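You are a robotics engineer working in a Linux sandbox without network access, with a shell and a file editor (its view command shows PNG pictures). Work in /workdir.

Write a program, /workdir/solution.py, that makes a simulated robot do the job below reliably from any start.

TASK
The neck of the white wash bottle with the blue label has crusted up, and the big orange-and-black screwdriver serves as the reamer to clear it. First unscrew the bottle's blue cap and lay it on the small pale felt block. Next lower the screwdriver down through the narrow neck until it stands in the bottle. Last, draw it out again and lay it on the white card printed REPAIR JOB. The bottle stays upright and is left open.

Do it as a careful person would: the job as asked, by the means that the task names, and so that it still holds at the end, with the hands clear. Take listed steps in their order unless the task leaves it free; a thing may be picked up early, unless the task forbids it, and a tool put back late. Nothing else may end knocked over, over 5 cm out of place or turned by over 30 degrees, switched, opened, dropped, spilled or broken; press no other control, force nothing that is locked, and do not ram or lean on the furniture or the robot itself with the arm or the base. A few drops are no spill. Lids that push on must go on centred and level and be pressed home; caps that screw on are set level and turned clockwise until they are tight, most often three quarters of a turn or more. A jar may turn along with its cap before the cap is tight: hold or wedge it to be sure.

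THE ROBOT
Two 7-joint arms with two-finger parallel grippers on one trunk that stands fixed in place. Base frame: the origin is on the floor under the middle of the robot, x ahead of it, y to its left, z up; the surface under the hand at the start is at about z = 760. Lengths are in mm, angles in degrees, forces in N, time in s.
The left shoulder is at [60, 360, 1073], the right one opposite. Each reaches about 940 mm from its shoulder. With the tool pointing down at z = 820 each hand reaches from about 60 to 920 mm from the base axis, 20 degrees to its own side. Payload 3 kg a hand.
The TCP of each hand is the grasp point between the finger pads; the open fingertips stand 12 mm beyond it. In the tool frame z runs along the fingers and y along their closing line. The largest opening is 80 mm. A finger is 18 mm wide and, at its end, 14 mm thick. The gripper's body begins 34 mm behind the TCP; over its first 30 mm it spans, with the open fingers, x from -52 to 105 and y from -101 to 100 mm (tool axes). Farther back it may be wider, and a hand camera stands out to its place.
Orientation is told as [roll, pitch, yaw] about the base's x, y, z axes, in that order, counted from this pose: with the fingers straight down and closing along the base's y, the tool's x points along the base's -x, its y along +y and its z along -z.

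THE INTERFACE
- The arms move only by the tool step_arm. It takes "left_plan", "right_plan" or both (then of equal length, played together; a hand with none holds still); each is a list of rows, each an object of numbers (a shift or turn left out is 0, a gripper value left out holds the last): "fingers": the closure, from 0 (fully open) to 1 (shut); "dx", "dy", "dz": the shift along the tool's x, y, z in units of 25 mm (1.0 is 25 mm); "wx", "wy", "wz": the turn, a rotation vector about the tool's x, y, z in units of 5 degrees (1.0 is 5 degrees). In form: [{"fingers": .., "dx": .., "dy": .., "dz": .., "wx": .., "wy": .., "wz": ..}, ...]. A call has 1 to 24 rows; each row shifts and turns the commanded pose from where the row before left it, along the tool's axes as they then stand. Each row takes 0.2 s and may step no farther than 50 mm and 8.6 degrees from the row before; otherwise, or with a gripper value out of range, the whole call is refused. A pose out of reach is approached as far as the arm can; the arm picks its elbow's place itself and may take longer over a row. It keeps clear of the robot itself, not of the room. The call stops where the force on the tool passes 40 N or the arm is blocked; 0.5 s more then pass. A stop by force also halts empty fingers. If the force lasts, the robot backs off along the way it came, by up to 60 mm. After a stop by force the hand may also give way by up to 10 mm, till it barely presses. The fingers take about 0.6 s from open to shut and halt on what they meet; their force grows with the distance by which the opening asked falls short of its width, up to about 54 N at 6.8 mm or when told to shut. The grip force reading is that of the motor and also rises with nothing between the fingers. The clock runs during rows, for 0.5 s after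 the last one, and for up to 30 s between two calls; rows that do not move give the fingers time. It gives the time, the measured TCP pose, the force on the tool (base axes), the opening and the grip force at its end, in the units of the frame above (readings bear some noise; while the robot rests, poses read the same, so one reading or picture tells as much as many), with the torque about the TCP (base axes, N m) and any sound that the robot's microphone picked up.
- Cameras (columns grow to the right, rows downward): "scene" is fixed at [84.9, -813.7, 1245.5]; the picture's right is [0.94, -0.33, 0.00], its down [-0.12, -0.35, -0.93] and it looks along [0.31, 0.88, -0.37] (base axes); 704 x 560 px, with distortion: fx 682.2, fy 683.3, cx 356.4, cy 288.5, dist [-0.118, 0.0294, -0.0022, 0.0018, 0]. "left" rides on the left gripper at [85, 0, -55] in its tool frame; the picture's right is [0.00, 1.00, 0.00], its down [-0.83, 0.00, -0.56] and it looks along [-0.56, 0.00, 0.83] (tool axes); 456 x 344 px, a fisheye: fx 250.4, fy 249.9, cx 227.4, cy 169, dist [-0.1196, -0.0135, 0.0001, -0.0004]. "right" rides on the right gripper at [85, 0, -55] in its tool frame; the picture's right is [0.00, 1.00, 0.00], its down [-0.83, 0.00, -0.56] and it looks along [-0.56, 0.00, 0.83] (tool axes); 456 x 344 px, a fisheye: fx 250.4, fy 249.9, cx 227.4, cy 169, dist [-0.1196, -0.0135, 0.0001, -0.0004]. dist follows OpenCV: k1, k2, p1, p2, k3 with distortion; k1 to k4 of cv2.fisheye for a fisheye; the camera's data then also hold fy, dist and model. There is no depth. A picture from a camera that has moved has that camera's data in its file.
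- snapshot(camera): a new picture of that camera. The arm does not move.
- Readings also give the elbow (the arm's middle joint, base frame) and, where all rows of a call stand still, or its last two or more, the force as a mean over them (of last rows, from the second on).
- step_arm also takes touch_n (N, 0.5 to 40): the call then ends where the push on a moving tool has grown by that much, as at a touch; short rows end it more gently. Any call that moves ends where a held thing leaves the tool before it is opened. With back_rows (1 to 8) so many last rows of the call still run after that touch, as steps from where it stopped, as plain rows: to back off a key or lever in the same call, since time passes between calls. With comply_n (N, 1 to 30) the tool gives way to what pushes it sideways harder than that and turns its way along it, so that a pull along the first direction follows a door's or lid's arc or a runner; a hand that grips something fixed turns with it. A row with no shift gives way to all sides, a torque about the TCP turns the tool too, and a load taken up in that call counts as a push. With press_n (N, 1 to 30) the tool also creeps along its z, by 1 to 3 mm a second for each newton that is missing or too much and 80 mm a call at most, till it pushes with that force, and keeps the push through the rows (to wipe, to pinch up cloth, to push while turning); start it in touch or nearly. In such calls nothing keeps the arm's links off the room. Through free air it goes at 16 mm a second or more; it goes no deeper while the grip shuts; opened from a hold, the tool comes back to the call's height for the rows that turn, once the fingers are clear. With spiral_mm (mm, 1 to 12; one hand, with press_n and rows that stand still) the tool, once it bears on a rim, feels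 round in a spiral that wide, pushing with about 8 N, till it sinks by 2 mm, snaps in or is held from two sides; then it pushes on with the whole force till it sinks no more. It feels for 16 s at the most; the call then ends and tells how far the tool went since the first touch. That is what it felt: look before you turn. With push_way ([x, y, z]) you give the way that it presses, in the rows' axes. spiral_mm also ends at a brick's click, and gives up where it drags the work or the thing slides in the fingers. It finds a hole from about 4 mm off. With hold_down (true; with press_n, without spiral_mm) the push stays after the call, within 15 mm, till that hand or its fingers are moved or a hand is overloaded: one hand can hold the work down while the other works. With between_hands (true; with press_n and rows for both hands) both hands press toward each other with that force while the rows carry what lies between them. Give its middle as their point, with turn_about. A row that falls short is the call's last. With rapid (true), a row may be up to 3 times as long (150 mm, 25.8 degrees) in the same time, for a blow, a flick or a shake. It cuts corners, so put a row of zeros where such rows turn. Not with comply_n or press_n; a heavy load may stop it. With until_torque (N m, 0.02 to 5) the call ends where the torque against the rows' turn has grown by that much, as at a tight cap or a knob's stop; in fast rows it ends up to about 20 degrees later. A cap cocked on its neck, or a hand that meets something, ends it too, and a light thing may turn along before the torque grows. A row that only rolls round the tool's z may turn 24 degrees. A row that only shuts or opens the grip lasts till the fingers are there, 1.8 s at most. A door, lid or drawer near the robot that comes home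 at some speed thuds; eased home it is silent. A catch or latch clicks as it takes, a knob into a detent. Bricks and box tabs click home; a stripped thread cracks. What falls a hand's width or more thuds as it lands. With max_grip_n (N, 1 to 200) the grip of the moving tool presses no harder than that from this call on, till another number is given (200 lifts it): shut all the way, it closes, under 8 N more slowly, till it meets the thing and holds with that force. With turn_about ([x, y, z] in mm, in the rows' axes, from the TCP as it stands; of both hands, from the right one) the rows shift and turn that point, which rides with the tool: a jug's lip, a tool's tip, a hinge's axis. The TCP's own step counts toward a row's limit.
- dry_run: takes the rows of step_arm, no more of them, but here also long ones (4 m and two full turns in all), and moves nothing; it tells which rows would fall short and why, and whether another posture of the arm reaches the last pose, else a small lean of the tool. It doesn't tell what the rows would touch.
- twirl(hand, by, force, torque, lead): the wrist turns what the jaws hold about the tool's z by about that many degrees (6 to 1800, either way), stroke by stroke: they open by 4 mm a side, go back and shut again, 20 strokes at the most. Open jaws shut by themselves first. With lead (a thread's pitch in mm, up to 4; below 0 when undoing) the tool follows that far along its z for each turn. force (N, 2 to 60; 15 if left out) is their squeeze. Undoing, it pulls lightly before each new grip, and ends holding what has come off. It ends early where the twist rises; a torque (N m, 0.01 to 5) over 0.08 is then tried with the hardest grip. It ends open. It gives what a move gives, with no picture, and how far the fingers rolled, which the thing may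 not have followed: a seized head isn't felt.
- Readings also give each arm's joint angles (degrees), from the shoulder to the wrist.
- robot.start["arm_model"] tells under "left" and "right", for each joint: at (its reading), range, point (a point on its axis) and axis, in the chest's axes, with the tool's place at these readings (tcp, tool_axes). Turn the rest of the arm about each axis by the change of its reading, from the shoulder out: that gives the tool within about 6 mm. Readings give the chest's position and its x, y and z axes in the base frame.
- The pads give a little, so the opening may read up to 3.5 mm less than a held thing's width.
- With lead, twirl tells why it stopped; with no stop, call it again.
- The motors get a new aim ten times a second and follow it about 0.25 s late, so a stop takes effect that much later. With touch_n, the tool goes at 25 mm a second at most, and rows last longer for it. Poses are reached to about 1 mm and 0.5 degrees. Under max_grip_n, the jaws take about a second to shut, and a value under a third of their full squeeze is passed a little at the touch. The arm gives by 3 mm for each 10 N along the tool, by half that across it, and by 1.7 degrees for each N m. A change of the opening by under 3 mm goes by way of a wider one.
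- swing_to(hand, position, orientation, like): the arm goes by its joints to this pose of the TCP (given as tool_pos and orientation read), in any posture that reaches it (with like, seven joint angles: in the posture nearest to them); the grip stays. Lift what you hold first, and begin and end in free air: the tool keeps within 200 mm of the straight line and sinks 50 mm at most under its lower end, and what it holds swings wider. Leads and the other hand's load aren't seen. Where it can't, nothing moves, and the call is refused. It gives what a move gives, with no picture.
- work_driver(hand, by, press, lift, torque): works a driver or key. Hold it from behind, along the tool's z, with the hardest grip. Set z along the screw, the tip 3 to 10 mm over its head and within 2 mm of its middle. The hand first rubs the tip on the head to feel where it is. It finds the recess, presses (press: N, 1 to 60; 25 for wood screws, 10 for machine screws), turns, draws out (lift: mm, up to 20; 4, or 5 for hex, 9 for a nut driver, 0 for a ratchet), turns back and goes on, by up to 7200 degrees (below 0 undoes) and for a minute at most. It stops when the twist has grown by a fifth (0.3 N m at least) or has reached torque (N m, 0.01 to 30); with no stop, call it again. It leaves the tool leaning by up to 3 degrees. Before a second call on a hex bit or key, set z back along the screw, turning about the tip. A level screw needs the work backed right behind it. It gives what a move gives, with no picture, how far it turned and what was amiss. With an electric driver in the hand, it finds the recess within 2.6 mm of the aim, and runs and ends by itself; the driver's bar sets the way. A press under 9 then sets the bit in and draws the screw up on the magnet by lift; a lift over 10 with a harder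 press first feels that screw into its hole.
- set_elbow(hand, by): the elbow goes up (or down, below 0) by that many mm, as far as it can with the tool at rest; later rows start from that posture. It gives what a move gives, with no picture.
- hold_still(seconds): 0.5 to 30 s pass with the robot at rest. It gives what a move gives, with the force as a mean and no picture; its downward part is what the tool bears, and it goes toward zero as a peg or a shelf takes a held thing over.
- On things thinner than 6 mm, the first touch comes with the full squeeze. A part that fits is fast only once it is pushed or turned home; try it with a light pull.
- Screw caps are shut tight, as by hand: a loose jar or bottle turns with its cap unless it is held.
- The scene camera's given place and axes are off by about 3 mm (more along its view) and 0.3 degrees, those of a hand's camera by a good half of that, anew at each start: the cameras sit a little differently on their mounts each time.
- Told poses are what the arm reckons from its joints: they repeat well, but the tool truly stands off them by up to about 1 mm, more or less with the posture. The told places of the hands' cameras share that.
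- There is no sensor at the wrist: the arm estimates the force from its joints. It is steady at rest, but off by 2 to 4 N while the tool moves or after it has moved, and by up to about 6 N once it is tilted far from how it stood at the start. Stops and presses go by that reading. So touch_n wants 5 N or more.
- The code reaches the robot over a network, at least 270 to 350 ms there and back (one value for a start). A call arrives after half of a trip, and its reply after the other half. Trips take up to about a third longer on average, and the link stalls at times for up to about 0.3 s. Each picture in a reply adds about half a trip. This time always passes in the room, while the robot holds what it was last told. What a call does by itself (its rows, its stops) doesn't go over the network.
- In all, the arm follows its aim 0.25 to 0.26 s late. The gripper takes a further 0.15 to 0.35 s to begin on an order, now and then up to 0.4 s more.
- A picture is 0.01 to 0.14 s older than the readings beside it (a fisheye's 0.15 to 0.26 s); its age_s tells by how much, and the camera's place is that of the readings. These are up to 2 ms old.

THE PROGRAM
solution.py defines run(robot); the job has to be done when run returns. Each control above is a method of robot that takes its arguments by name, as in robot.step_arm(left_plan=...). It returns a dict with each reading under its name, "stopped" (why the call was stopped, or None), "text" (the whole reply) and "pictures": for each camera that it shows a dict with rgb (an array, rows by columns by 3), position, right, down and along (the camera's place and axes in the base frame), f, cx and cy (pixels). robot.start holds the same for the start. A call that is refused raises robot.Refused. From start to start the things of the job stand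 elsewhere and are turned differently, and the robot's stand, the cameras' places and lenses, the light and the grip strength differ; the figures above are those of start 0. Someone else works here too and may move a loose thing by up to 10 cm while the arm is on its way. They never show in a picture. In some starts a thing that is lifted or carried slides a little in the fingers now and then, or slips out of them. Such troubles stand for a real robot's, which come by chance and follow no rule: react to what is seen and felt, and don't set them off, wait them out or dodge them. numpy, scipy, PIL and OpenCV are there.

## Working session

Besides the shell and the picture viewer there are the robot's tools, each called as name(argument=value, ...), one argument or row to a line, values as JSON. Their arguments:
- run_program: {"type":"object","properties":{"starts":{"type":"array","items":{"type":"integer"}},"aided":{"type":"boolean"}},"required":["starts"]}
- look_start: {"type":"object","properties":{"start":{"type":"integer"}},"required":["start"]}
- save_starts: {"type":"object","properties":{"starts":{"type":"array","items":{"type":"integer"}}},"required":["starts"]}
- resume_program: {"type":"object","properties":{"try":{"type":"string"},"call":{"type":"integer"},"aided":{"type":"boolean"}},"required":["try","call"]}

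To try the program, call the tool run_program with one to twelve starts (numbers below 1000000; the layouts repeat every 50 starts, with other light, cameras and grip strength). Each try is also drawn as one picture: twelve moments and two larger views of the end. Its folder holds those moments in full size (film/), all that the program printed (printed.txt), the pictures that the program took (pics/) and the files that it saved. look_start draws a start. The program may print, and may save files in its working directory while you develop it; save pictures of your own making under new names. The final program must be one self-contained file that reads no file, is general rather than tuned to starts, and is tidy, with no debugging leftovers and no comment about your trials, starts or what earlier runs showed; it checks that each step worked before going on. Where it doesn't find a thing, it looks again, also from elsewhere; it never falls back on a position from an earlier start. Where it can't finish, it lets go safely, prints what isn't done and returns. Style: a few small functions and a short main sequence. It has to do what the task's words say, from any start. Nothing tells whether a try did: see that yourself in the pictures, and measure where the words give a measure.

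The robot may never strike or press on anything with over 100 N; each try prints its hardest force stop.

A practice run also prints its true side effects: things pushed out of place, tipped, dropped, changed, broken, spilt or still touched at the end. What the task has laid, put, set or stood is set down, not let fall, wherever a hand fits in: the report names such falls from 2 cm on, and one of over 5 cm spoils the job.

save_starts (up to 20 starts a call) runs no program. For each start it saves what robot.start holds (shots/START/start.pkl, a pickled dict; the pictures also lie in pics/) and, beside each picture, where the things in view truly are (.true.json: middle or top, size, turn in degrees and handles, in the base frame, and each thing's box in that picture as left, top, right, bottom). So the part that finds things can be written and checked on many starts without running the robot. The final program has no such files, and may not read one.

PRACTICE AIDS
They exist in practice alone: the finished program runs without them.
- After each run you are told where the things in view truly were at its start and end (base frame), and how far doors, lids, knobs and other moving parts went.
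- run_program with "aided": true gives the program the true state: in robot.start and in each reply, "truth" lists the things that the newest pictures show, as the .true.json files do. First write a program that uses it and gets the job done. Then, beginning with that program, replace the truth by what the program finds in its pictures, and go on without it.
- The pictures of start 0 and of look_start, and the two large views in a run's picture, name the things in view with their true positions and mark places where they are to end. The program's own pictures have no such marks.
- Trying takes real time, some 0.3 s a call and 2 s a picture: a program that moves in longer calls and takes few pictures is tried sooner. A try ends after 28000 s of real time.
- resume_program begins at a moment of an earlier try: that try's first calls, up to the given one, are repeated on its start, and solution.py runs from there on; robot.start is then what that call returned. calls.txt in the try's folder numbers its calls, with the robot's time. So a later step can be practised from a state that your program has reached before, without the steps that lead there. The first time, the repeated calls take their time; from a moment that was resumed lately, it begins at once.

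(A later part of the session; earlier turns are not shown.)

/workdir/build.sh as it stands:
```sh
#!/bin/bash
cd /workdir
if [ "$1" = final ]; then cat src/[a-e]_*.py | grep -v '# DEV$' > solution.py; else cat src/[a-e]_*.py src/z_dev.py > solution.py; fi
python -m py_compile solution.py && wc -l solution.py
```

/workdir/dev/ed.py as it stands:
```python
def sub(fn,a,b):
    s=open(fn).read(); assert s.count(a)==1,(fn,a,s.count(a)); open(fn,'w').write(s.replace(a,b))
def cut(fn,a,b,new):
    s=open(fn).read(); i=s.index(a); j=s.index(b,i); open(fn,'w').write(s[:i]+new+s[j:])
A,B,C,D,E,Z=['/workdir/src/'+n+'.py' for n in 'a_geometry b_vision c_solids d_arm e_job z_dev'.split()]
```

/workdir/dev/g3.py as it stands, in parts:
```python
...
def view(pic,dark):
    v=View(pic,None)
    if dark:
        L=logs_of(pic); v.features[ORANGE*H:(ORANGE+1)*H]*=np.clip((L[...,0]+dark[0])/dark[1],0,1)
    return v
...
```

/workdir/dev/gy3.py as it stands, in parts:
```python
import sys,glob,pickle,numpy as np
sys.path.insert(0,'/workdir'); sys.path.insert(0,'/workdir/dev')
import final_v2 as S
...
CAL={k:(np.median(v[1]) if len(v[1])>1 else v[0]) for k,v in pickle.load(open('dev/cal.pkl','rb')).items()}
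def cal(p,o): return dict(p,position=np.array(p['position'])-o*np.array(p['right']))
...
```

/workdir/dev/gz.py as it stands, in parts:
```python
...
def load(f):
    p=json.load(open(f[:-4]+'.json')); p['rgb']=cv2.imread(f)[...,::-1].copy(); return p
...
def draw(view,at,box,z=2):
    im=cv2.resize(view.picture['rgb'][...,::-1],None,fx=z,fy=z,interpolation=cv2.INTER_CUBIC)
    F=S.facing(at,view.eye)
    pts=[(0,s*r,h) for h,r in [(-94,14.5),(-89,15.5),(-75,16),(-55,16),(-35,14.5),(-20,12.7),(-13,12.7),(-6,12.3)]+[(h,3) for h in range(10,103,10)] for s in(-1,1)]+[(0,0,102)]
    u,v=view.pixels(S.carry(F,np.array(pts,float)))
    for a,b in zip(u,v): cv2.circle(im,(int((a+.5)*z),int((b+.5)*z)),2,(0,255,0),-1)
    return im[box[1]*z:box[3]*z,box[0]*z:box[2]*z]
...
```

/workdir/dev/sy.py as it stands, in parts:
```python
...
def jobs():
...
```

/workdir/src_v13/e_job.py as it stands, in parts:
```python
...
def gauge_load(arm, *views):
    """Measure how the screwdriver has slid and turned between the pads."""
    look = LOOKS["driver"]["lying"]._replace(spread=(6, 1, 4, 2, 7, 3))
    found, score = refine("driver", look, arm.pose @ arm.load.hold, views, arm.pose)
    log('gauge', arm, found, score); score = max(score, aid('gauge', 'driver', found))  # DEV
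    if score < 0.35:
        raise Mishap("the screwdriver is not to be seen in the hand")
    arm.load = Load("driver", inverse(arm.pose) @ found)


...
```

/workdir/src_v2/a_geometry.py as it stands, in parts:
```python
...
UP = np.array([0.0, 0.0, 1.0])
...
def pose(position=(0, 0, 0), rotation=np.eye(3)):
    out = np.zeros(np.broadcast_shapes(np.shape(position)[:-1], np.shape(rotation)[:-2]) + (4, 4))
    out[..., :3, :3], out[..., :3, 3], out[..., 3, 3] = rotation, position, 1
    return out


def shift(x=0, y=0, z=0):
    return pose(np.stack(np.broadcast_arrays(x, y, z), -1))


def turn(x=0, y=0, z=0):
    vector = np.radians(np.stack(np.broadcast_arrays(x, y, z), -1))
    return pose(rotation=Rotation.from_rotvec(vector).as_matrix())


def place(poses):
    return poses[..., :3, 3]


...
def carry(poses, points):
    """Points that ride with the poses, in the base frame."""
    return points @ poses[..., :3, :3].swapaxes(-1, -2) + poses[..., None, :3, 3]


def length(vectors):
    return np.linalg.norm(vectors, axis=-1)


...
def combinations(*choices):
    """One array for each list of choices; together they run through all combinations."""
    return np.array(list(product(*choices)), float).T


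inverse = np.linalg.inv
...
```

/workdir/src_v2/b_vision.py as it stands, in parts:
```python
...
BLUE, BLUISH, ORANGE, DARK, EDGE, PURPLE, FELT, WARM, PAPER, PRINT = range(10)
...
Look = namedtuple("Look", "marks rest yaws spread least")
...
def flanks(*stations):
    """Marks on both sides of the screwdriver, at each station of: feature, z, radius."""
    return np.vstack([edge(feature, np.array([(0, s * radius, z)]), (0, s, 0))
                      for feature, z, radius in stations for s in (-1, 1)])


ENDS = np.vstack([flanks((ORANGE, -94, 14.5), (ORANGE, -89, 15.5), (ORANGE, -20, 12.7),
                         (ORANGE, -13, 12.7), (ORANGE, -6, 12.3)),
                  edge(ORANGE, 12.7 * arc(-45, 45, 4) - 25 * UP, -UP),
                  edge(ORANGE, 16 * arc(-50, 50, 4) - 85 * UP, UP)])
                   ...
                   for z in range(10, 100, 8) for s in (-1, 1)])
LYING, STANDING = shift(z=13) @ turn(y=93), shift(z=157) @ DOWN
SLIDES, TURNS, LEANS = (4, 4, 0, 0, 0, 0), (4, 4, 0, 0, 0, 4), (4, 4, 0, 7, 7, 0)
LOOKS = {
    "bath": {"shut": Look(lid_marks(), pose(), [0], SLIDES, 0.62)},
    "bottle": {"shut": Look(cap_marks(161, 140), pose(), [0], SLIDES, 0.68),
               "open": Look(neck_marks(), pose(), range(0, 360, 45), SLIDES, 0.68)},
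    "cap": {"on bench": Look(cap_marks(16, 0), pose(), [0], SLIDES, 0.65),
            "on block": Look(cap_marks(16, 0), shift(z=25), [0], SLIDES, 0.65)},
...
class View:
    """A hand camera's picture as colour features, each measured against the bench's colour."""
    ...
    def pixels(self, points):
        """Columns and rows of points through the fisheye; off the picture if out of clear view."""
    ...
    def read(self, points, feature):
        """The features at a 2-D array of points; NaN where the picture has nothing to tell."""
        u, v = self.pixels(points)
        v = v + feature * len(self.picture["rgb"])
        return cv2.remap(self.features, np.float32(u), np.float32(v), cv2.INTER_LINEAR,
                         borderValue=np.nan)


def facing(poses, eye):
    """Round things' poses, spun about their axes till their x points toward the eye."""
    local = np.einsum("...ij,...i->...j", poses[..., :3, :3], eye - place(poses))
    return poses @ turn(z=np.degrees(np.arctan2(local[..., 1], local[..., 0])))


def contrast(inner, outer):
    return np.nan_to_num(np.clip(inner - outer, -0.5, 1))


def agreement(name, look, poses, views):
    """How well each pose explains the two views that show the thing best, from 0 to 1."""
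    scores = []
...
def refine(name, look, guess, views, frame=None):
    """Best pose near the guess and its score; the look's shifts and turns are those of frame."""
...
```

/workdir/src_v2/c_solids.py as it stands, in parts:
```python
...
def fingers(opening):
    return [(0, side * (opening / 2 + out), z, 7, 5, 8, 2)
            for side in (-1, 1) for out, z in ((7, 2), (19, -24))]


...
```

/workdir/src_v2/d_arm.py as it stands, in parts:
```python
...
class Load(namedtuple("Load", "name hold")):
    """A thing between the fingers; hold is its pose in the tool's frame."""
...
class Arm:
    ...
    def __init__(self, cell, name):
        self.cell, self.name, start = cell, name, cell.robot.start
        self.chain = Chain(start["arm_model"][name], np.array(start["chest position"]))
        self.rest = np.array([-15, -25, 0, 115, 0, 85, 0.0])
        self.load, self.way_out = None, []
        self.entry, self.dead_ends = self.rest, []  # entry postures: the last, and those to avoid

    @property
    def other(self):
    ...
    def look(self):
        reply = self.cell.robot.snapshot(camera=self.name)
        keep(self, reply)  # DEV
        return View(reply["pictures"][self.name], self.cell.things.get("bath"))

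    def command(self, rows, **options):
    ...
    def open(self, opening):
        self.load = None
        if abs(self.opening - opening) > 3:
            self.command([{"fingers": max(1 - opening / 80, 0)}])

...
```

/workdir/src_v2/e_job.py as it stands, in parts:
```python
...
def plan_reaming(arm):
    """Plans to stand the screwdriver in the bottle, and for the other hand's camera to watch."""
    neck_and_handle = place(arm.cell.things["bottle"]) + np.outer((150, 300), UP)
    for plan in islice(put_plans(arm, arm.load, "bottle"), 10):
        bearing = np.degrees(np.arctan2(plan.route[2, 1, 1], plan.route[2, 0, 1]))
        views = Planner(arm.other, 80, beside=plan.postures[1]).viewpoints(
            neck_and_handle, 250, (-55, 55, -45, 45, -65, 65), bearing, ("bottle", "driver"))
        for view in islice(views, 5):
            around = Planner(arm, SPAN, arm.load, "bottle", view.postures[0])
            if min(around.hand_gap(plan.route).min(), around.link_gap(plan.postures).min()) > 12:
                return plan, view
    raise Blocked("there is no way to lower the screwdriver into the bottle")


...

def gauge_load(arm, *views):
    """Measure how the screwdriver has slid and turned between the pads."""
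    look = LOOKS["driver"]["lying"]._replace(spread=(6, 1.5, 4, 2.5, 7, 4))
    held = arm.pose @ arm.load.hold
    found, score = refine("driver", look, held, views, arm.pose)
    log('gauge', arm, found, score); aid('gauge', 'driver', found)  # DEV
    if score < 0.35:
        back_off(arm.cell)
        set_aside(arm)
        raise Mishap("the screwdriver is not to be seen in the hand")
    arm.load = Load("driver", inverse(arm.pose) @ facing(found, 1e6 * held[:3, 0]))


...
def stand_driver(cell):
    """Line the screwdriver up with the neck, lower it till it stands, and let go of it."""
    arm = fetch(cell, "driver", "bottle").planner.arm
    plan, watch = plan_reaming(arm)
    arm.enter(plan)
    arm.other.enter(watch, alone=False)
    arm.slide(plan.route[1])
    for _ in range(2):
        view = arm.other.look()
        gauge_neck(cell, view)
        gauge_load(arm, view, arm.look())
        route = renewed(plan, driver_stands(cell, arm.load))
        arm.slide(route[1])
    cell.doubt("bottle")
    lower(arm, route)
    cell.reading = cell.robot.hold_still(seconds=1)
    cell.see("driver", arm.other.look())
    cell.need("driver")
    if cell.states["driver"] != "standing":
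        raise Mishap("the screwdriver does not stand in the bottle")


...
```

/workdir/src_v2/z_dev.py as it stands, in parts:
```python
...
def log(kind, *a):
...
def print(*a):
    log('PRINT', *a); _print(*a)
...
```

```bash
cd /workdir && cat > dev/e1.py <<'E'
import sys; sys.path.insert(0,'/workdir/dev')
from ed import *
sub(B,'''LYING, STANDING =''','''# Points to mirror, round the edges of an open finger and of the screwdriver's front.
FINGER_BAND = combinations([9], np.arange(37, 64, 0.5), range(-14, 15)).T
FRONT_BAND = np.hstack([combinations([0], np.arange(10.5, 15.5, 0.25), range(-22, -3, 3)),
                        combinations([0], np.arange(2.4, 4.2, 0.25), range(6, 80, 3))]).T
LYING, STANDING =''')
sub(B,'''                         borderValue=np.nan)

''','''                         borderValue=np.nan)

    def mirrored_edges(self, poses, band):
        """The edges at a band of points in each pose's frame, and at its mirror image in y."""
        return [np.nan_to_num(self.read(carry(poses, band * (1, side, 1)), EDGE))
                for side in (-1, 1)]


def camera_offset(picture, tool):
    """How far to the right of their true middle a hand's camera sees its wide open fingers."""
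    offsets = np.arange(-5, 5, 0.1)
    left, right = View(picture, None).mirrored_edges(tool @ shift(y=offsets), FINGER_BAND)
    return offsets[abs(left - right).mean(1).argmin()]

''')
sub(D,'''  # entry postures: the last, and those to avoid
''','''  # entry postures: the last, and those to avoid
        self.offset = camera_offset(start["pictures"][name], self.pose)
''')
sub(D,'''        return View(reply["pictures"][self.name], self.cell.things.get("bath"))
''','''        picture = reply["pictures"][self.name]
        position = picture["position"] - self.offset * np.array(picture["right"])
        return View({**picture, "position": position}, self.cell.things.get("bath"))
''')
cut(E,'def gauge_load(arm, *views):','    log(\'gauge\'','''def gauge_load(arm, side_view):
    """Measure how askew the screwdriver sits, and how it has slid and turned between the pads."""
    own_view, along = arm.look(), inverse(arm.load.hold)[2, 3]
    aside, skew = combinations(np.linspace(-0.8, 0.8, 9), np.arange(-8, 8, 0.2))
    held = arm.pose @ arm.load.hold @ shift(z=along) @ turn(x=skew) @ shift(z=-along)
    left, right = own_view.mirrored_edges(held @ shift(y=aside), FRONT_BAND)
    look = LOOKS["driver"]["lying"]._replace(spread=(6, 0, 4, 0, 7, 0))
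    found, score = refine("driver", look, held[(left * right).mean(1).argmax()],
                          [side_view, own_view], arm.pose)
''')
sub(E,'inverse(arm.pose) @ facing(found, 1e6 * held[:3, 0]))','inverse(arm.pose) @ found)')
sub(E,'gauge_load(arm, view, arm.look())','gauge_load(arm, view)')
E
python dev/e1.py && cat src/[a-e]_*.py | grep -v '# DEV$' > dev/cand.py && awk 'length>100' dev/cand.py | wc -l && cat > dev/gt.py <<'E'
import sys,glob,pickle,cv2,numpy as np,types,time
sys.path.insert(0,'/workdir'); sys.path.insert(0,'/workdir/dev')
import cand as S
from cand import shift,turn,carry,inverse
from gy3 import CAL,cal
from gz import draw
from multiprocessing import Pool
_refine=S.refine
def work(f):
    run=f.split('/')[1]; out=[]
    if (run,'left') not in CAL or (run,'right') not in CAL: return []
    K=pickle.load(open(f,'rb')); slip='slipped' in open(f'runs/{run}/printed.txt').read(); prev=None
    for i,k in enumerate(K):
        if any(a[0]=='gauge' for a in k['asked']) and 'driver' in k['truth'] and k['loads'][k['cam']]:
            r=k['now']; cam=k['cam']
            T=S.pose(np.array(r[cam+'_tool_pos']),S.Rotation.from_euler('xyz',r[cam+'_orientation'],degrees=True).as_matrix())@S.DOWN
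            t=k['truth']['driver']; cy,hy=carry(inverse(T),np.array([t['centre'],t['handles'][0]]))[:,1]
            v=[S.View(cal(K[j]['pic'],CAL[run,K[j]['cam']]),None) for j in(i-1,i)]
            hold=prev[1] if prev and prev[0]==i-2 else k['loads'][cam][1]
            if not(prev and prev[0]==i-2):
                al=inverse(hold)[2,3]; z=hold[:3,2]; hold=S.pose(carry(hold,np.array([[0,0,al]]))[0]*(1,0,1))@turn(y=np.degrees(np.arctan2(z[0],z[2])))@shift(z=-al)
            arm=types.SimpleNamespace(pose=T,load=S.Load('driver',hold),look=lambda:v[1],cell=None); got=[]
            def rf(*a): got.append(_refine(*a)); return got[-1][0],1
            S.refine=rf; t0=time.process_time(); S.gauge_load(arm,v[0]); dt=time.process_time()-t0
            F,sc=got[0]; prev=(i,arm.load.hold); old=[a[2] for a in k['asked'] if a[0]=='gauge'][0]
            tip=carry(arm.load.hold,np.array([[0,0,102.]]))[0]; otip=carry(inverse(T)@old,np.array([[0,0,102.]]))[0]
            look=S.LOOKS['driver']['lying']._replace(spread=(6,0,4,0,7,0))
            far=_refine('driver',look,F@shift(x=45),v,T)
            out.append((run,i,np.nan if slip else cy+(cy-hy)*102/57,tip,otip,sc,dt,(far[1],S.length(S.place(far[0]-F))),np.hstack([draw(v[0],F,(195,0,265,330)),draw(v[1],F,(175,0,285,330))])))
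    return out
with Pool(4) as p: R=sum(p.map(work,sorted(glob.glob('runs/0[1-3]*/shots.pkl'))),[])
tt=np.array([r[2] for r in R]); tip=np.array([r[3] for r in R]); otip=np.array([r[4] for r in R]); sc=np.array([r[5] for r in R]); ok=np.isfinite(tt)
for n,t in(('new',tip),('old',otip)): e=abs(t[ok,1]-tt[ok]); print(n,'med %.2f p90 %.2f max %.1f'%(np.median(e),np.percentile(e,90),e.max()))
print('scores',np.sort(sc)[:8].round(2),np.median(sc).round(2),'time %.2f'%np.mean([r[6] for r in R]))
far=np.array([r[7] for r in R]); print('wrong fits',np.sort(far[far[:,1]>10,0])[::-1][:8].round(2))
d=S.length((tip-otip)[:,[0,2]]); print('in-plane change med %.2f p90 %.2f max %.1f'%(np.median(d),np.percentile(d,90),d.max()))
pick=[*np.argsort(-d)[:2],*np.argsort(sc)[:2]]; print([R[n][:2] for n in pick])
cv2.imwrite('dev/o.png',np.hstack([R[n][8] for n in pick]))
E
time python dev/gt.py
```

```text
0
new med 1.07 p90 2.38 max 4.0
old med 1.86 p90 4.11 max 16.1
scores [0.38 0.4  0.41 0.42 0.42 0.43 0.43 0.44] 0.52 time 0.07
wrong fits [0.34 0.33 0.33 0.28 0.27 0.26 0.25 0.24]
in-plane change med 1.48 p90 3.69 max 8.8
[('028_start151', 27), ('021_start102', 20), ('028_start154', 17), ('021_start113', 19)]
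real	0m10.961s
user	0m19.763s
sys	0m1.170s
```

View /workdir/dev/o.png

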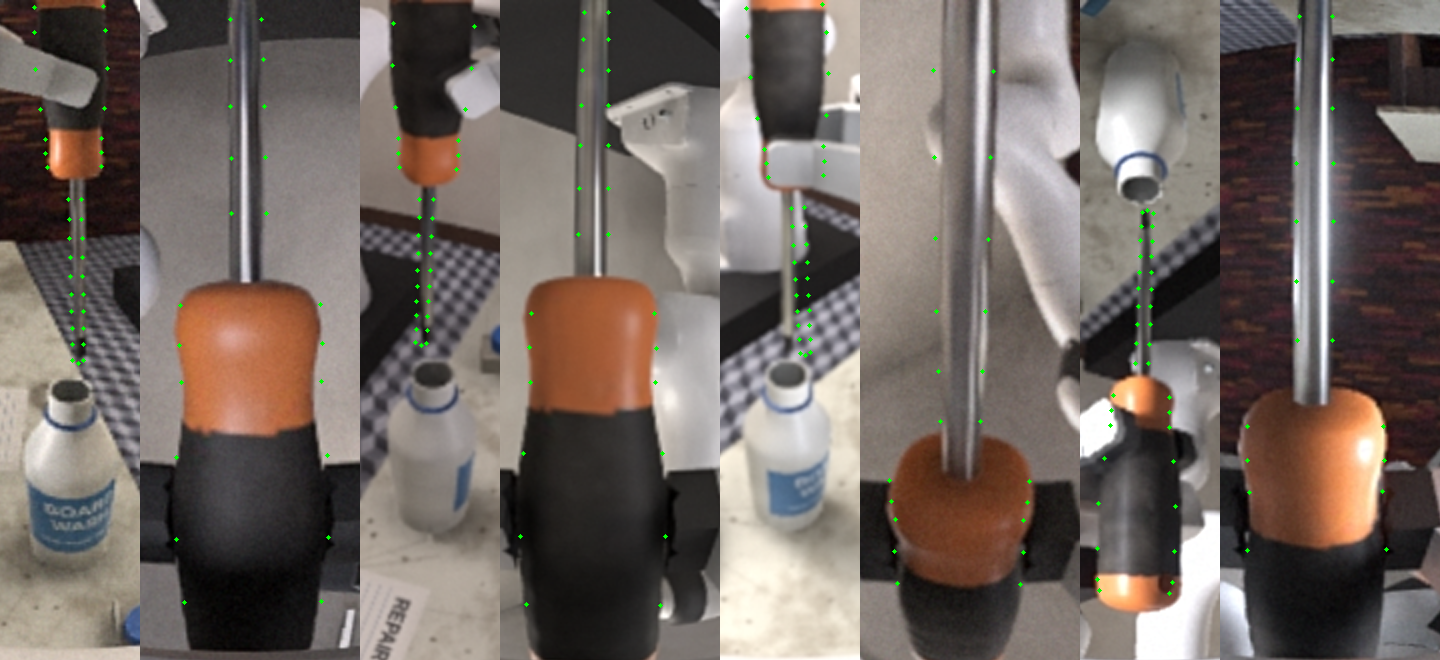

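```bash
cd /workdir && cat > dev/gu.py <<'E'
import sys,glob,pickle,cv2,numpy as np,types,time
sys.path.insert(0,'/workdir'); sys.path.insert(0,'/workdir/dev')
import cand as S
from cand import shift,turn,carry,inverse,combinations
from gy3 import CAL,cal
from gz import draw
from multiprocessing import Pool
_refine=S.refine
BAND=np.hstack([combinations([0],np.arange(11,17.1,.75),range(-92,-3,4)),combinations([0],np.arange(2,4.1,.5),range(6,92,1))]).T
def side(view,F):
    F=S.facing(F,view.eye); y,a=combinations(np.arange(-6,6.01,.4),np.arange(-6,6.01,.25))
    P=F@shift(y=y)@turn(x=a); l,r=view.mirrored_edges(P,BAND); mid=view.read(carry(P,BAND[BAND[:,1]==2]*(1,0,1)),S.EDGE)
    return P[(l*r).mean(1).argmax()]
def work(f):
    run=f.split('/')[1]; out=[]
    if (run,'left') not in CAL or (run,'right') not in CAL: return []
    K=pickle.load(open(f,'rb')); prev=None
    for i,k in enumerate(K):
        if any(a[0]=='gauge' for a in k['asked']) and 'driver' in k['truth'] and k['loads'][k['cam']]:
            r=k['now']; cam=k['cam']
            T=S.pose(np.array(r[cam+'_tool_pos']),S.Rotation.from_euler('xyz',r[cam+'_orientation'],degrees=True).as_matrix())@S.DOWN
            v=[S.View(cal(K[j]['pic'],CAL[run,K[j]['cam']]),None) for j in(i-1,i)]; v0=S.View(K[i-1]['pic'],None)
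            hold=prev[1] if prev and prev[0]==i-2 else k['loads'][cam][1]
            if not(prev and prev[0]==i-2):
                al=inverse(hold)[2,3]; z=hold[:3,2]; hold=S.pose(carry(hold,np.array([[0,0,al]]))[0]*(1,0,1))@turn(y=np.degrees(np.arctan2(z[0],z[2])))@shift(z=-al)
            arm=types.SimpleNamespace(pose=T,load=S.Load('driver',hold),look=lambda:v[1],cell=None); got=[]
            def rf(n,look,g,views,fr):
                got.append(_refine(n,look,g,views,fr)); got.append(_refine(n,look,g,views[:1],fr)); return got[0][0],1
            S.refine=rf; S.gauge_load(arm,v[0]); prev=(i,arm.load.hold); old=[a[2] for a in k['asked'] if a[0]=='gauge'][0]
            Fs=[old,got[0][0],got[1][0],side(v[0],got[0][0])]
            u=[vv.pixels(carry(F,np.array([[0,0,100.]])))[0][0] for F,vv in zip(Fs,[v0]+[v[0]]*3)]
            h=[carry(F,np.array([[0,0,100.]]))[0,2] for F in Fs]
            out.append((run,i,u,h,got[1][1],np.hstack([draw(v[0],F,(205,0,250,330)) for F in Fs[1:]])))
    return out
with Pool(4) as p: R=sum(p.map(work,sorted(glob.glob('runs/0[1-3]*/shots.pkl'))),[])
U=np.array([r[2] for r in R]); H=np.array([r[3] for r in R])
for j,n in enumerate(('old','both','side only')): e=abs(U[:,j]-U[:,3]); print(n,'vs mirror px med %.2f p90 %.2f max %.1f'%(np.median(e),np.percentile(e,90),e.max()),'height vs old %.2f +- %.2f'%((H[:,j]-H[:,0]).mean(),(H[:,j]-H[:,0]).std()))
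print(np.sort([r[4] for r in R])[:6].round(2))
pick=np.argsort(-np.maximum(abs(U[:,2]-U[:,3]),abs(U[:,1]-U[:,3])))[:6]; print([R[n][:2] for n in pick])
cv2.imwrite('dev/o.png',np.hstack([R[n][5] for n in pick]))
E
time python dev/gu.py
```

```text
old vs mirror px med 0.49 p90 2.72 max 14.3 height vs old 0.00 +- 0.00
both vs mirror px med 0.43 p90 1.92 max 14.9 height vs old 0.15 +- 0.85
side only vs mirror px med 0.43 p90 1.80 max 14.3 height vs old 0.36 +- 1.14
[0.41 0.44 0.45 0.46 0.46 0.47]
[('021_start115', 18), ('028_start133', 22), ('023_start123', 18), ('028_start134', 19), ('023_start123', 16), ('028_start154', 17)]
real	0m18.223s
user	0m31.749s
sys	0m2.605s
```

View /workdir/dev/o.png

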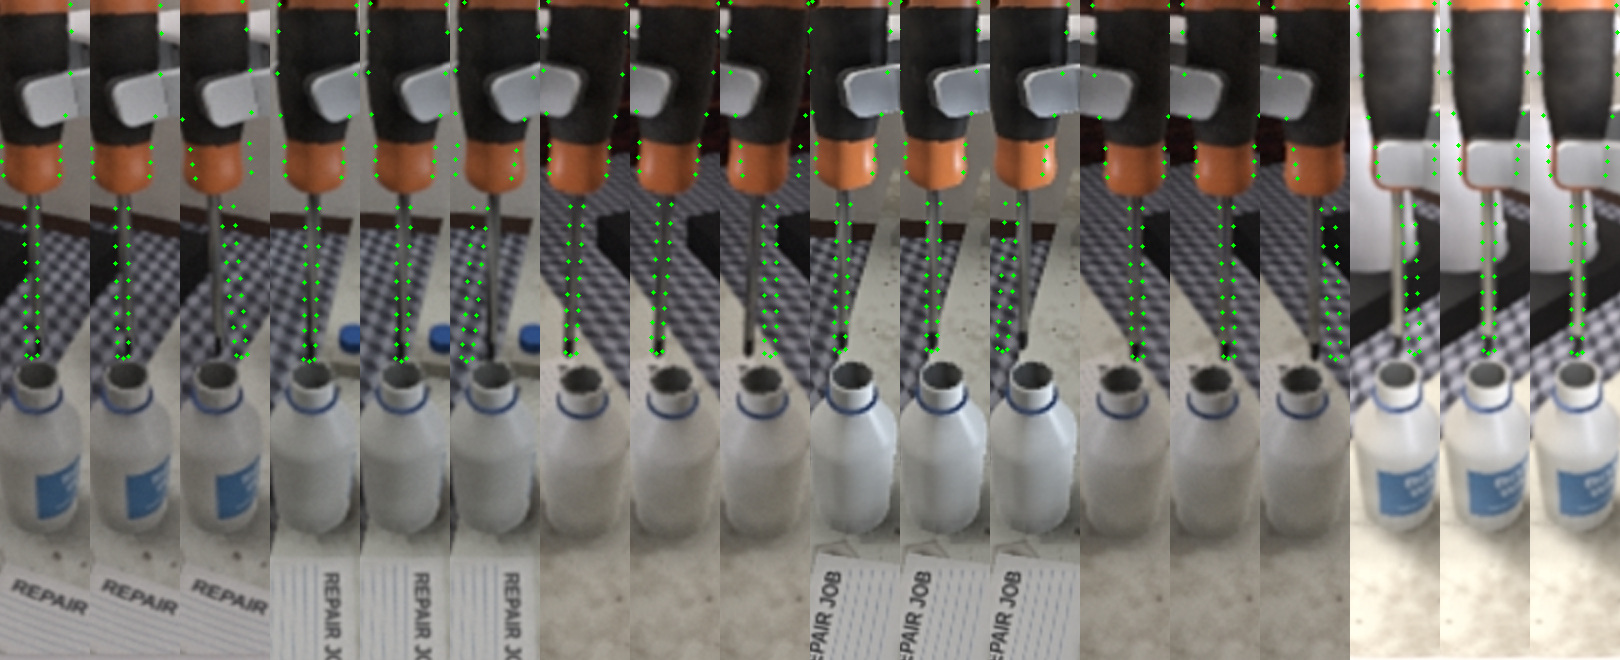

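```bash
cd /workdir && sed -i 's/^pick=.*/pick=np.argsort(-abs(U[:,2]-U[:,1]))[:8]; print([R[n][:2] for n in pick],np.sort(-abs(U[:,2]-U[:,1]))[:8].round(1))/; s/for F in Fs\[1:\]/for F in Fs[1:3]/' dev/gu.py && python dev/gu.py | tail -1 && cp dev/o.png dev/o_a.png && cat > dev/e2.py <<'E'
import sys; sys.path.insert(0,'/workdir/dev')
from ed import *
cut(E,'def gauge_load(arm, side_view):','    log(\'gauge\'','''def gauge_load(arm, side_view):
    """Measure how askew the screwdriver sits, and how it has slid and turned between the pads."""
    along = inverse(arm.load.hold)[2, 3]
    aside, skew = combinations(np.linspace(-0.8, 0.8, 9), np.arange(-8, 8, 0.2))
    askew = arm.pose @ arm.load.hold @ shift(z=along) @ turn(x=skew) @ shift(z=-along)
    left, right = arm.look().mirrored_edges(askew @ shift(y=aside), FRONT_BAND)
    held = askew[(left * right).mean(1).argmax()]
    look = LOOKS["driver"]["lying"]._replace(spread=(6, 0, 4, 0, 7, 0))
    found, score = refine("driver", look, held, [side_view], arm.pose)
''')
E
python dev/e2.py && cat src/[a-e]_*.py | grep -v '# DEV$' > dev/cand.py && sed -i "s/F@shift(x=45),v,T/F@shift(x=45),v[:1],T/" dev/gt.py && python dev/gt.py
```

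```text
[('028_start154', 17), ('028_start151', 27), ('021_start102', 20), ('023_start125', 18), ('018_start103', 15), ('023_start123', 18), ('023_start125', 20), ('018_start79', 18)] [-8.4 -3.8 -3.1 -2.9 -2.8 -1.9 -1.7 -1.6]
new med 1.13 p90 2.36 max 14.4
old med 1.86 p90 4.11 max 16.1
scores [0.4  0.44 0.45 0.46 0.46 0.47 0.47 0.47] 0.63 time 0.04
wrong fits [0.25 0.22 0.22 0.18 0.18 0.17 0.17 0.17]
in-plane change med 1.67 p90 3.93 max 12.9
[('021_start110', 18), ('031_start126', 22), ('028_start151', 27), ('028_start154', 17)]
```

View /workdir/dev/o_a.png

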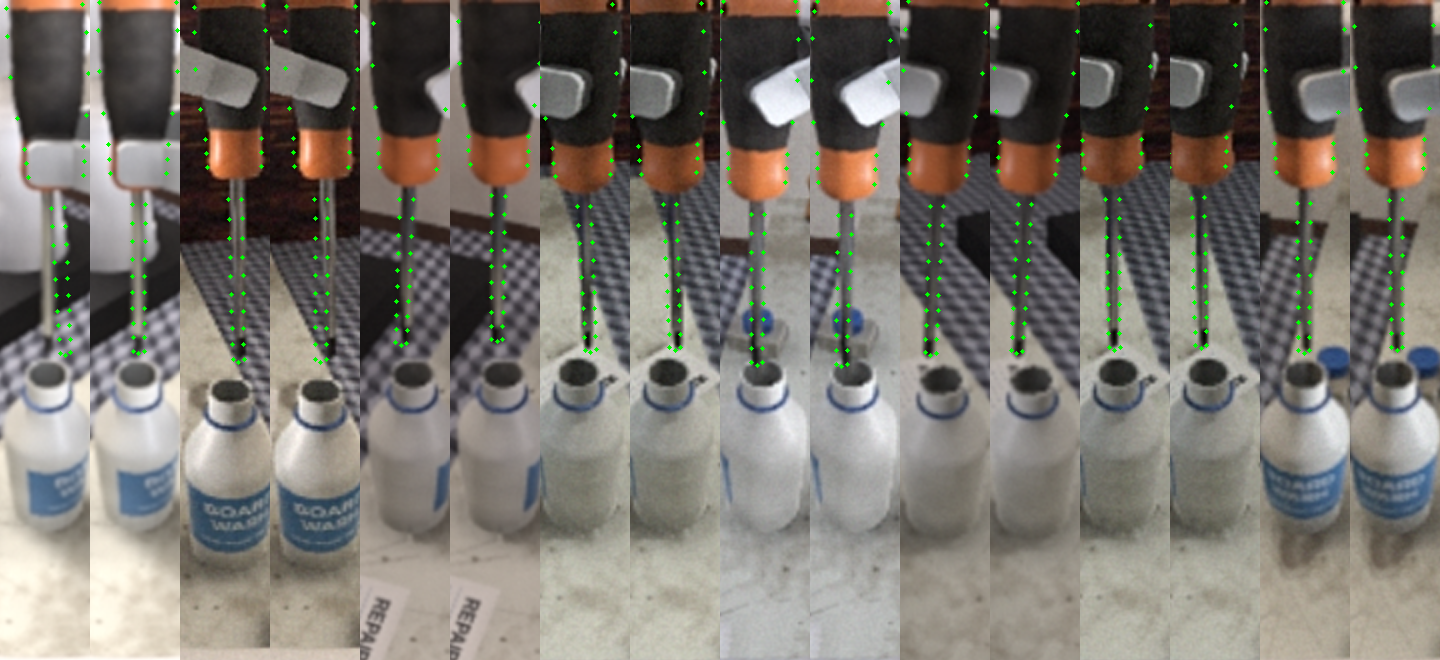

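View /workdir/dev/o.png

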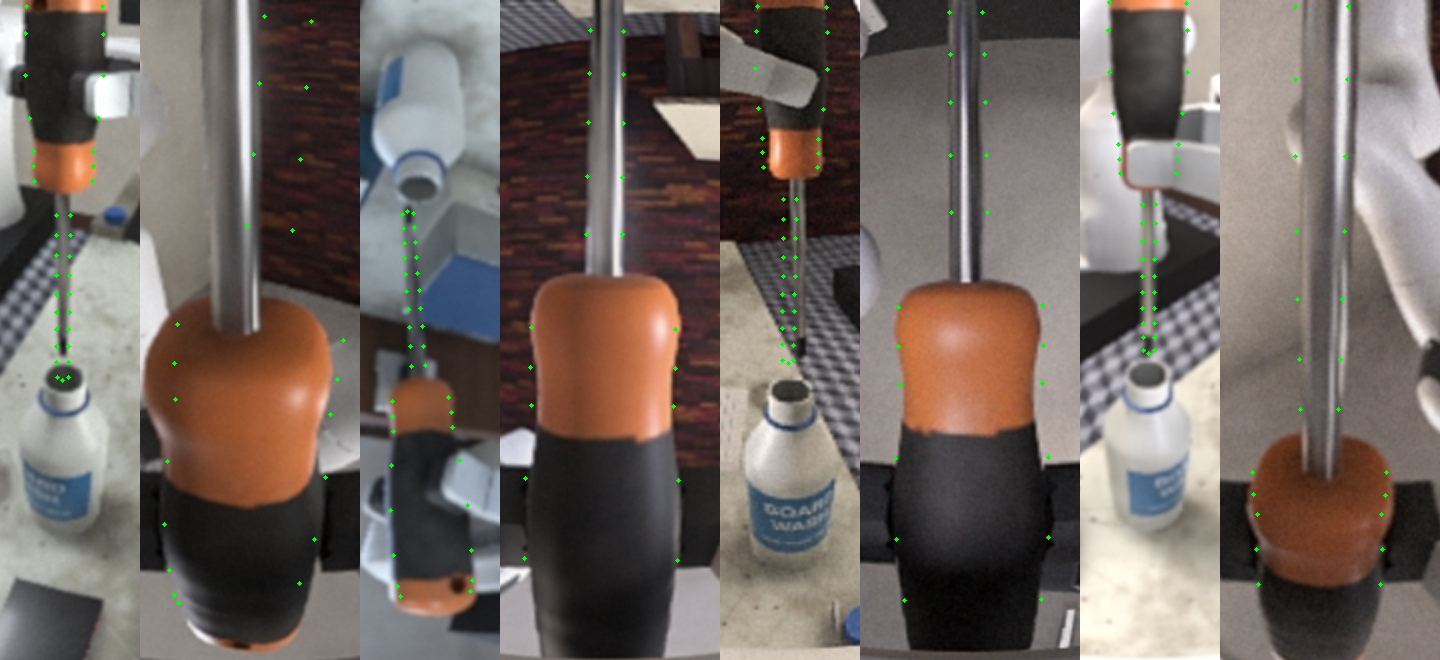

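```bash
cd /workdir && cat > dev/sy2.py <<'E'
import sys,glob,pickle,cv2,numpy as np
sys.path.insert(0,'/workdir'); sys.path.insert(0,'/workdir/dev')
import cand as S
from cand import shift,turn,carry,combinations,inverse
from sy import jobs
from gy3 import cal
from multiprocessing import Pool
look=S.LOOKS['driver']['standing']
FL=look._replace(marks=S.flanks((S.ORANGE,-20,12.7),(S.ORANGE,-13,12.7),(S.ORANGE,-6,12.3)))
NAMES=['prod','+.3ends','+1ends','+2ends','+.15fl','+.4fl','+1fl','-.5or','-1.5or','min+.15fl','min+.4fl']
def one(job):
    name,pic,T,hold,off,tt=job; rng=np.random.default_rng(1)
    view=S.View(cal(pic,off),None); al=inverse(hold)[2,3]
    z=hold[:3,2]*(1,0,1); pitch=np.degrees(np.arctan2(z[0],z[2])); g=carry(hold,np.array([[0,0,al]]))[0]*(1,0,1); res=[]
    for rep in range(5):
        a=al+rng.normal(0,3); H=S.pose(g+rng.normal(0,1.5,3)*(0,0,1))@turn(y=pitch+rng.normal(0,3))@shift(z=-a)
        aside,skew=combinations(np.linspace(-.8,.8,9),np.arange(-8,8,.2))
        A=T@H@shift(z=a)@turn(x=skew)@shift(z=-a); P=A@shift(y=aside)
        l,r=view.mirrored_edges(P,S.FRONT_BAND); prod=(l*r).mean(1); mn=np.minimum(l,r).mean(1)
        ends=S.agreement('driver',look,P,[view]); fl=S.agreement('driver',FL,P,[view])
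        ol,orr=[np.nan_to_num(view.read(carry(P,S.FRONT_BAND[:140]*(1,s,1)),S.ORANGE)) for s in(-1,1)]; od=abs(ol-orr).mean(1)
        tips=carry(inverse(T)@A,np.array([[0,0,102.]]))[:,0,1]
        res.append([tips[s.argmax()] for s in(prod,prod+.3*ends,prod+ends,prod+2*ends,prod+.15*fl,prod+.4*fl,prod+fl,prod-.5*od,prod-1.5*od,mn+.15*fl,mn+.4*fl)])
    return name,tt,np.array(res)
if __name__=='__main__':
    with Pool(4) as p: R=p.map(one,jobs())
    tt=np.array([r[1] for r in R]); E=np.array([r[2] for r in R]); ok=np.isfinite(tt); cons=np.median(E.reshape(len(R),-1),1)
    for j,n in enumerate(NAMES):
        e=abs(E[ok,:,j]-tt[ok,None]); c=abs(E[:,:,j]-cons[:,None])
        print('%-10s med %.2f p90 %.2f p99 %.1f max %.1f | >3 off consensus: %d of %d'%(n,np.median(e),np.percentile(e,90),np.percentile(e,99),e.max(),(c>3).sum(),c.size),sorted({R[i][0][0][-3:] for i in np.flatnonzero((c>3).any(1))}))
E
time python dev/sy2.py
```

```text
prod       med 1.15 p90 2.56 p99 4.3 max 12.8 | >3 off consensus: 17 of 610 ['104', '110', '111', '112', '118', '119', '127', '150', '171']
+.3ends    med 1.14 p90 2.36 p99 4.0 max 13.3 | >3 off consensus: 11 of 610 ['104', '110', '112', '118', '119', '127', '150', '171']
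+1ends     med 1.14 p90 2.38 p99 4.0 max 6.1 | >3 off consensus: 10 of 610 ['104', '110', '112', '118', '119', '127', '150']
+2ends     med 1.15 p90 2.49 p99 4.0 max 6.5 | >3 off consensus: 11 of 610 ['104', '110', '118', '119', '127', '150']
+.15fl     med 1.15 p90 2.34 p99 4.0 max 9.8 | >3 off consensus: 10 of 610 ['104', '112', '118', '119', '127', '150', '171']
+.4fl      med 1.13 p90 2.46 p99 4.0 max 6.1 | >3 off consensus: 9 of 610 ['104', '110', '118', '119', '127', '150']
+1fl       med 1.15 p90 2.54 p99 4.0 max 6.5 | >3 off consensus: 13 of 610 ['104', '110', '118', '119', '127', '150']
-.5or      med 1.17 p90 2.52 p99 4.1 max 6.3 | >3 off consensus: 8 of 610 ['104', '118', '127', '150']
-1.5or     med 1.20 p90 2.63 p99 5.5 max 6.4 | >3 off consensus: 13 of 610 ['104', '118', '150']
min+.15fl  med 1.13 p90 2.60 p99 6.5 max 6.6 | >3 off consensus: 17 of 610 ['104', '110', '112', '118', '150']
min+.4fl   med 1.14 p90 2.60 p99 6.5 max 6.6 | >3 off consensus: 18 of 610 ['104', '110', '118', '119', '150']
real	0m14.107s
user	0m25.948s
sys	0m1.241s
```

```bash
cd /workdir && cat > dev/e3.py <<'E'
import sys; sys.path.insert(0,'/workdir/dev')
from ed import *
cut(E,'def gauge_load(arm, side_view):','    log(\'gauge\'','''def gauge_skew(arm):
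    """The held screwdriver's pose, turned sideways till it looks symmetric to the hand's camera."""
    view, along = arm.look(), inverse(arm.load.hold)[2, 3]
    aside, skew = combinations(np.linspace(-0.8, 0.8, 9), np.arange(-8, 8, 0.2))
    askew = arm.pose @ arm.load.hold @ shift(z=along) @ turn(x=skew) @ shift(z=-along)
    seen = askew @ shift(y=aside)
    symmetry = np.multiply(*view.mirrored_edges(seen, FRONT_BAND)).mean(1)
    return askew[np.argmax(symmetry + agreement("driver", Look(ENDS, *[None] * 4), seen, [view]))]


def gauge_load(arm, side_view):
    """Measure how the screwdriver has slid and turned between the pads."""
    look = LOOKS["driver"]["lying"]._replace(spread=(6, 0, 4, 0, 7, 0))
    found, score = refine("driver", look, gauge_skew(arm), [side_view], arm.pose)
''')
sub(E,'''    return askew[np.argmax(symmetry + agreement("driver", Look(ENDS, *[None] * 4), seen, [view]))]
''','''    colours = agreement("driver", LOOKS["driver"]["standing"], seen, [view])
    return askew[np.argmax(symmetry + colours)]
''')
sub(E,'np.outer((150, 300), UP)','np.outer((150, 350), UP)')
sub(E,'    if score < 0.35:','    if score < 0.3:')
E
python dev/e3.py && cat src/[a-e]_*.py | grep -v '# DEV$' > dev/cand.py && awk 'length>100' dev/cand.py | wc -l && python dev/gt.py && ./build.sh
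```

```text
0
new med 1.15 p90 2.36 max 3.1
old med 1.86 p90 4.11 max 16.1
scores [0.41 0.43 0.44 0.45 0.46 0.47 0.47 0.47] 0.63 time 0.05
wrong fits [0.24 0.22 0.19 0.18 0.18 0.18 0.17 0.17]
in-plane change med 1.72 p90 3.94 max 5.4
[('031_start126', 29), ('021_start113', 26), ('028_start151', 27), ('028_start134', 19)]
1401 solution.py
```

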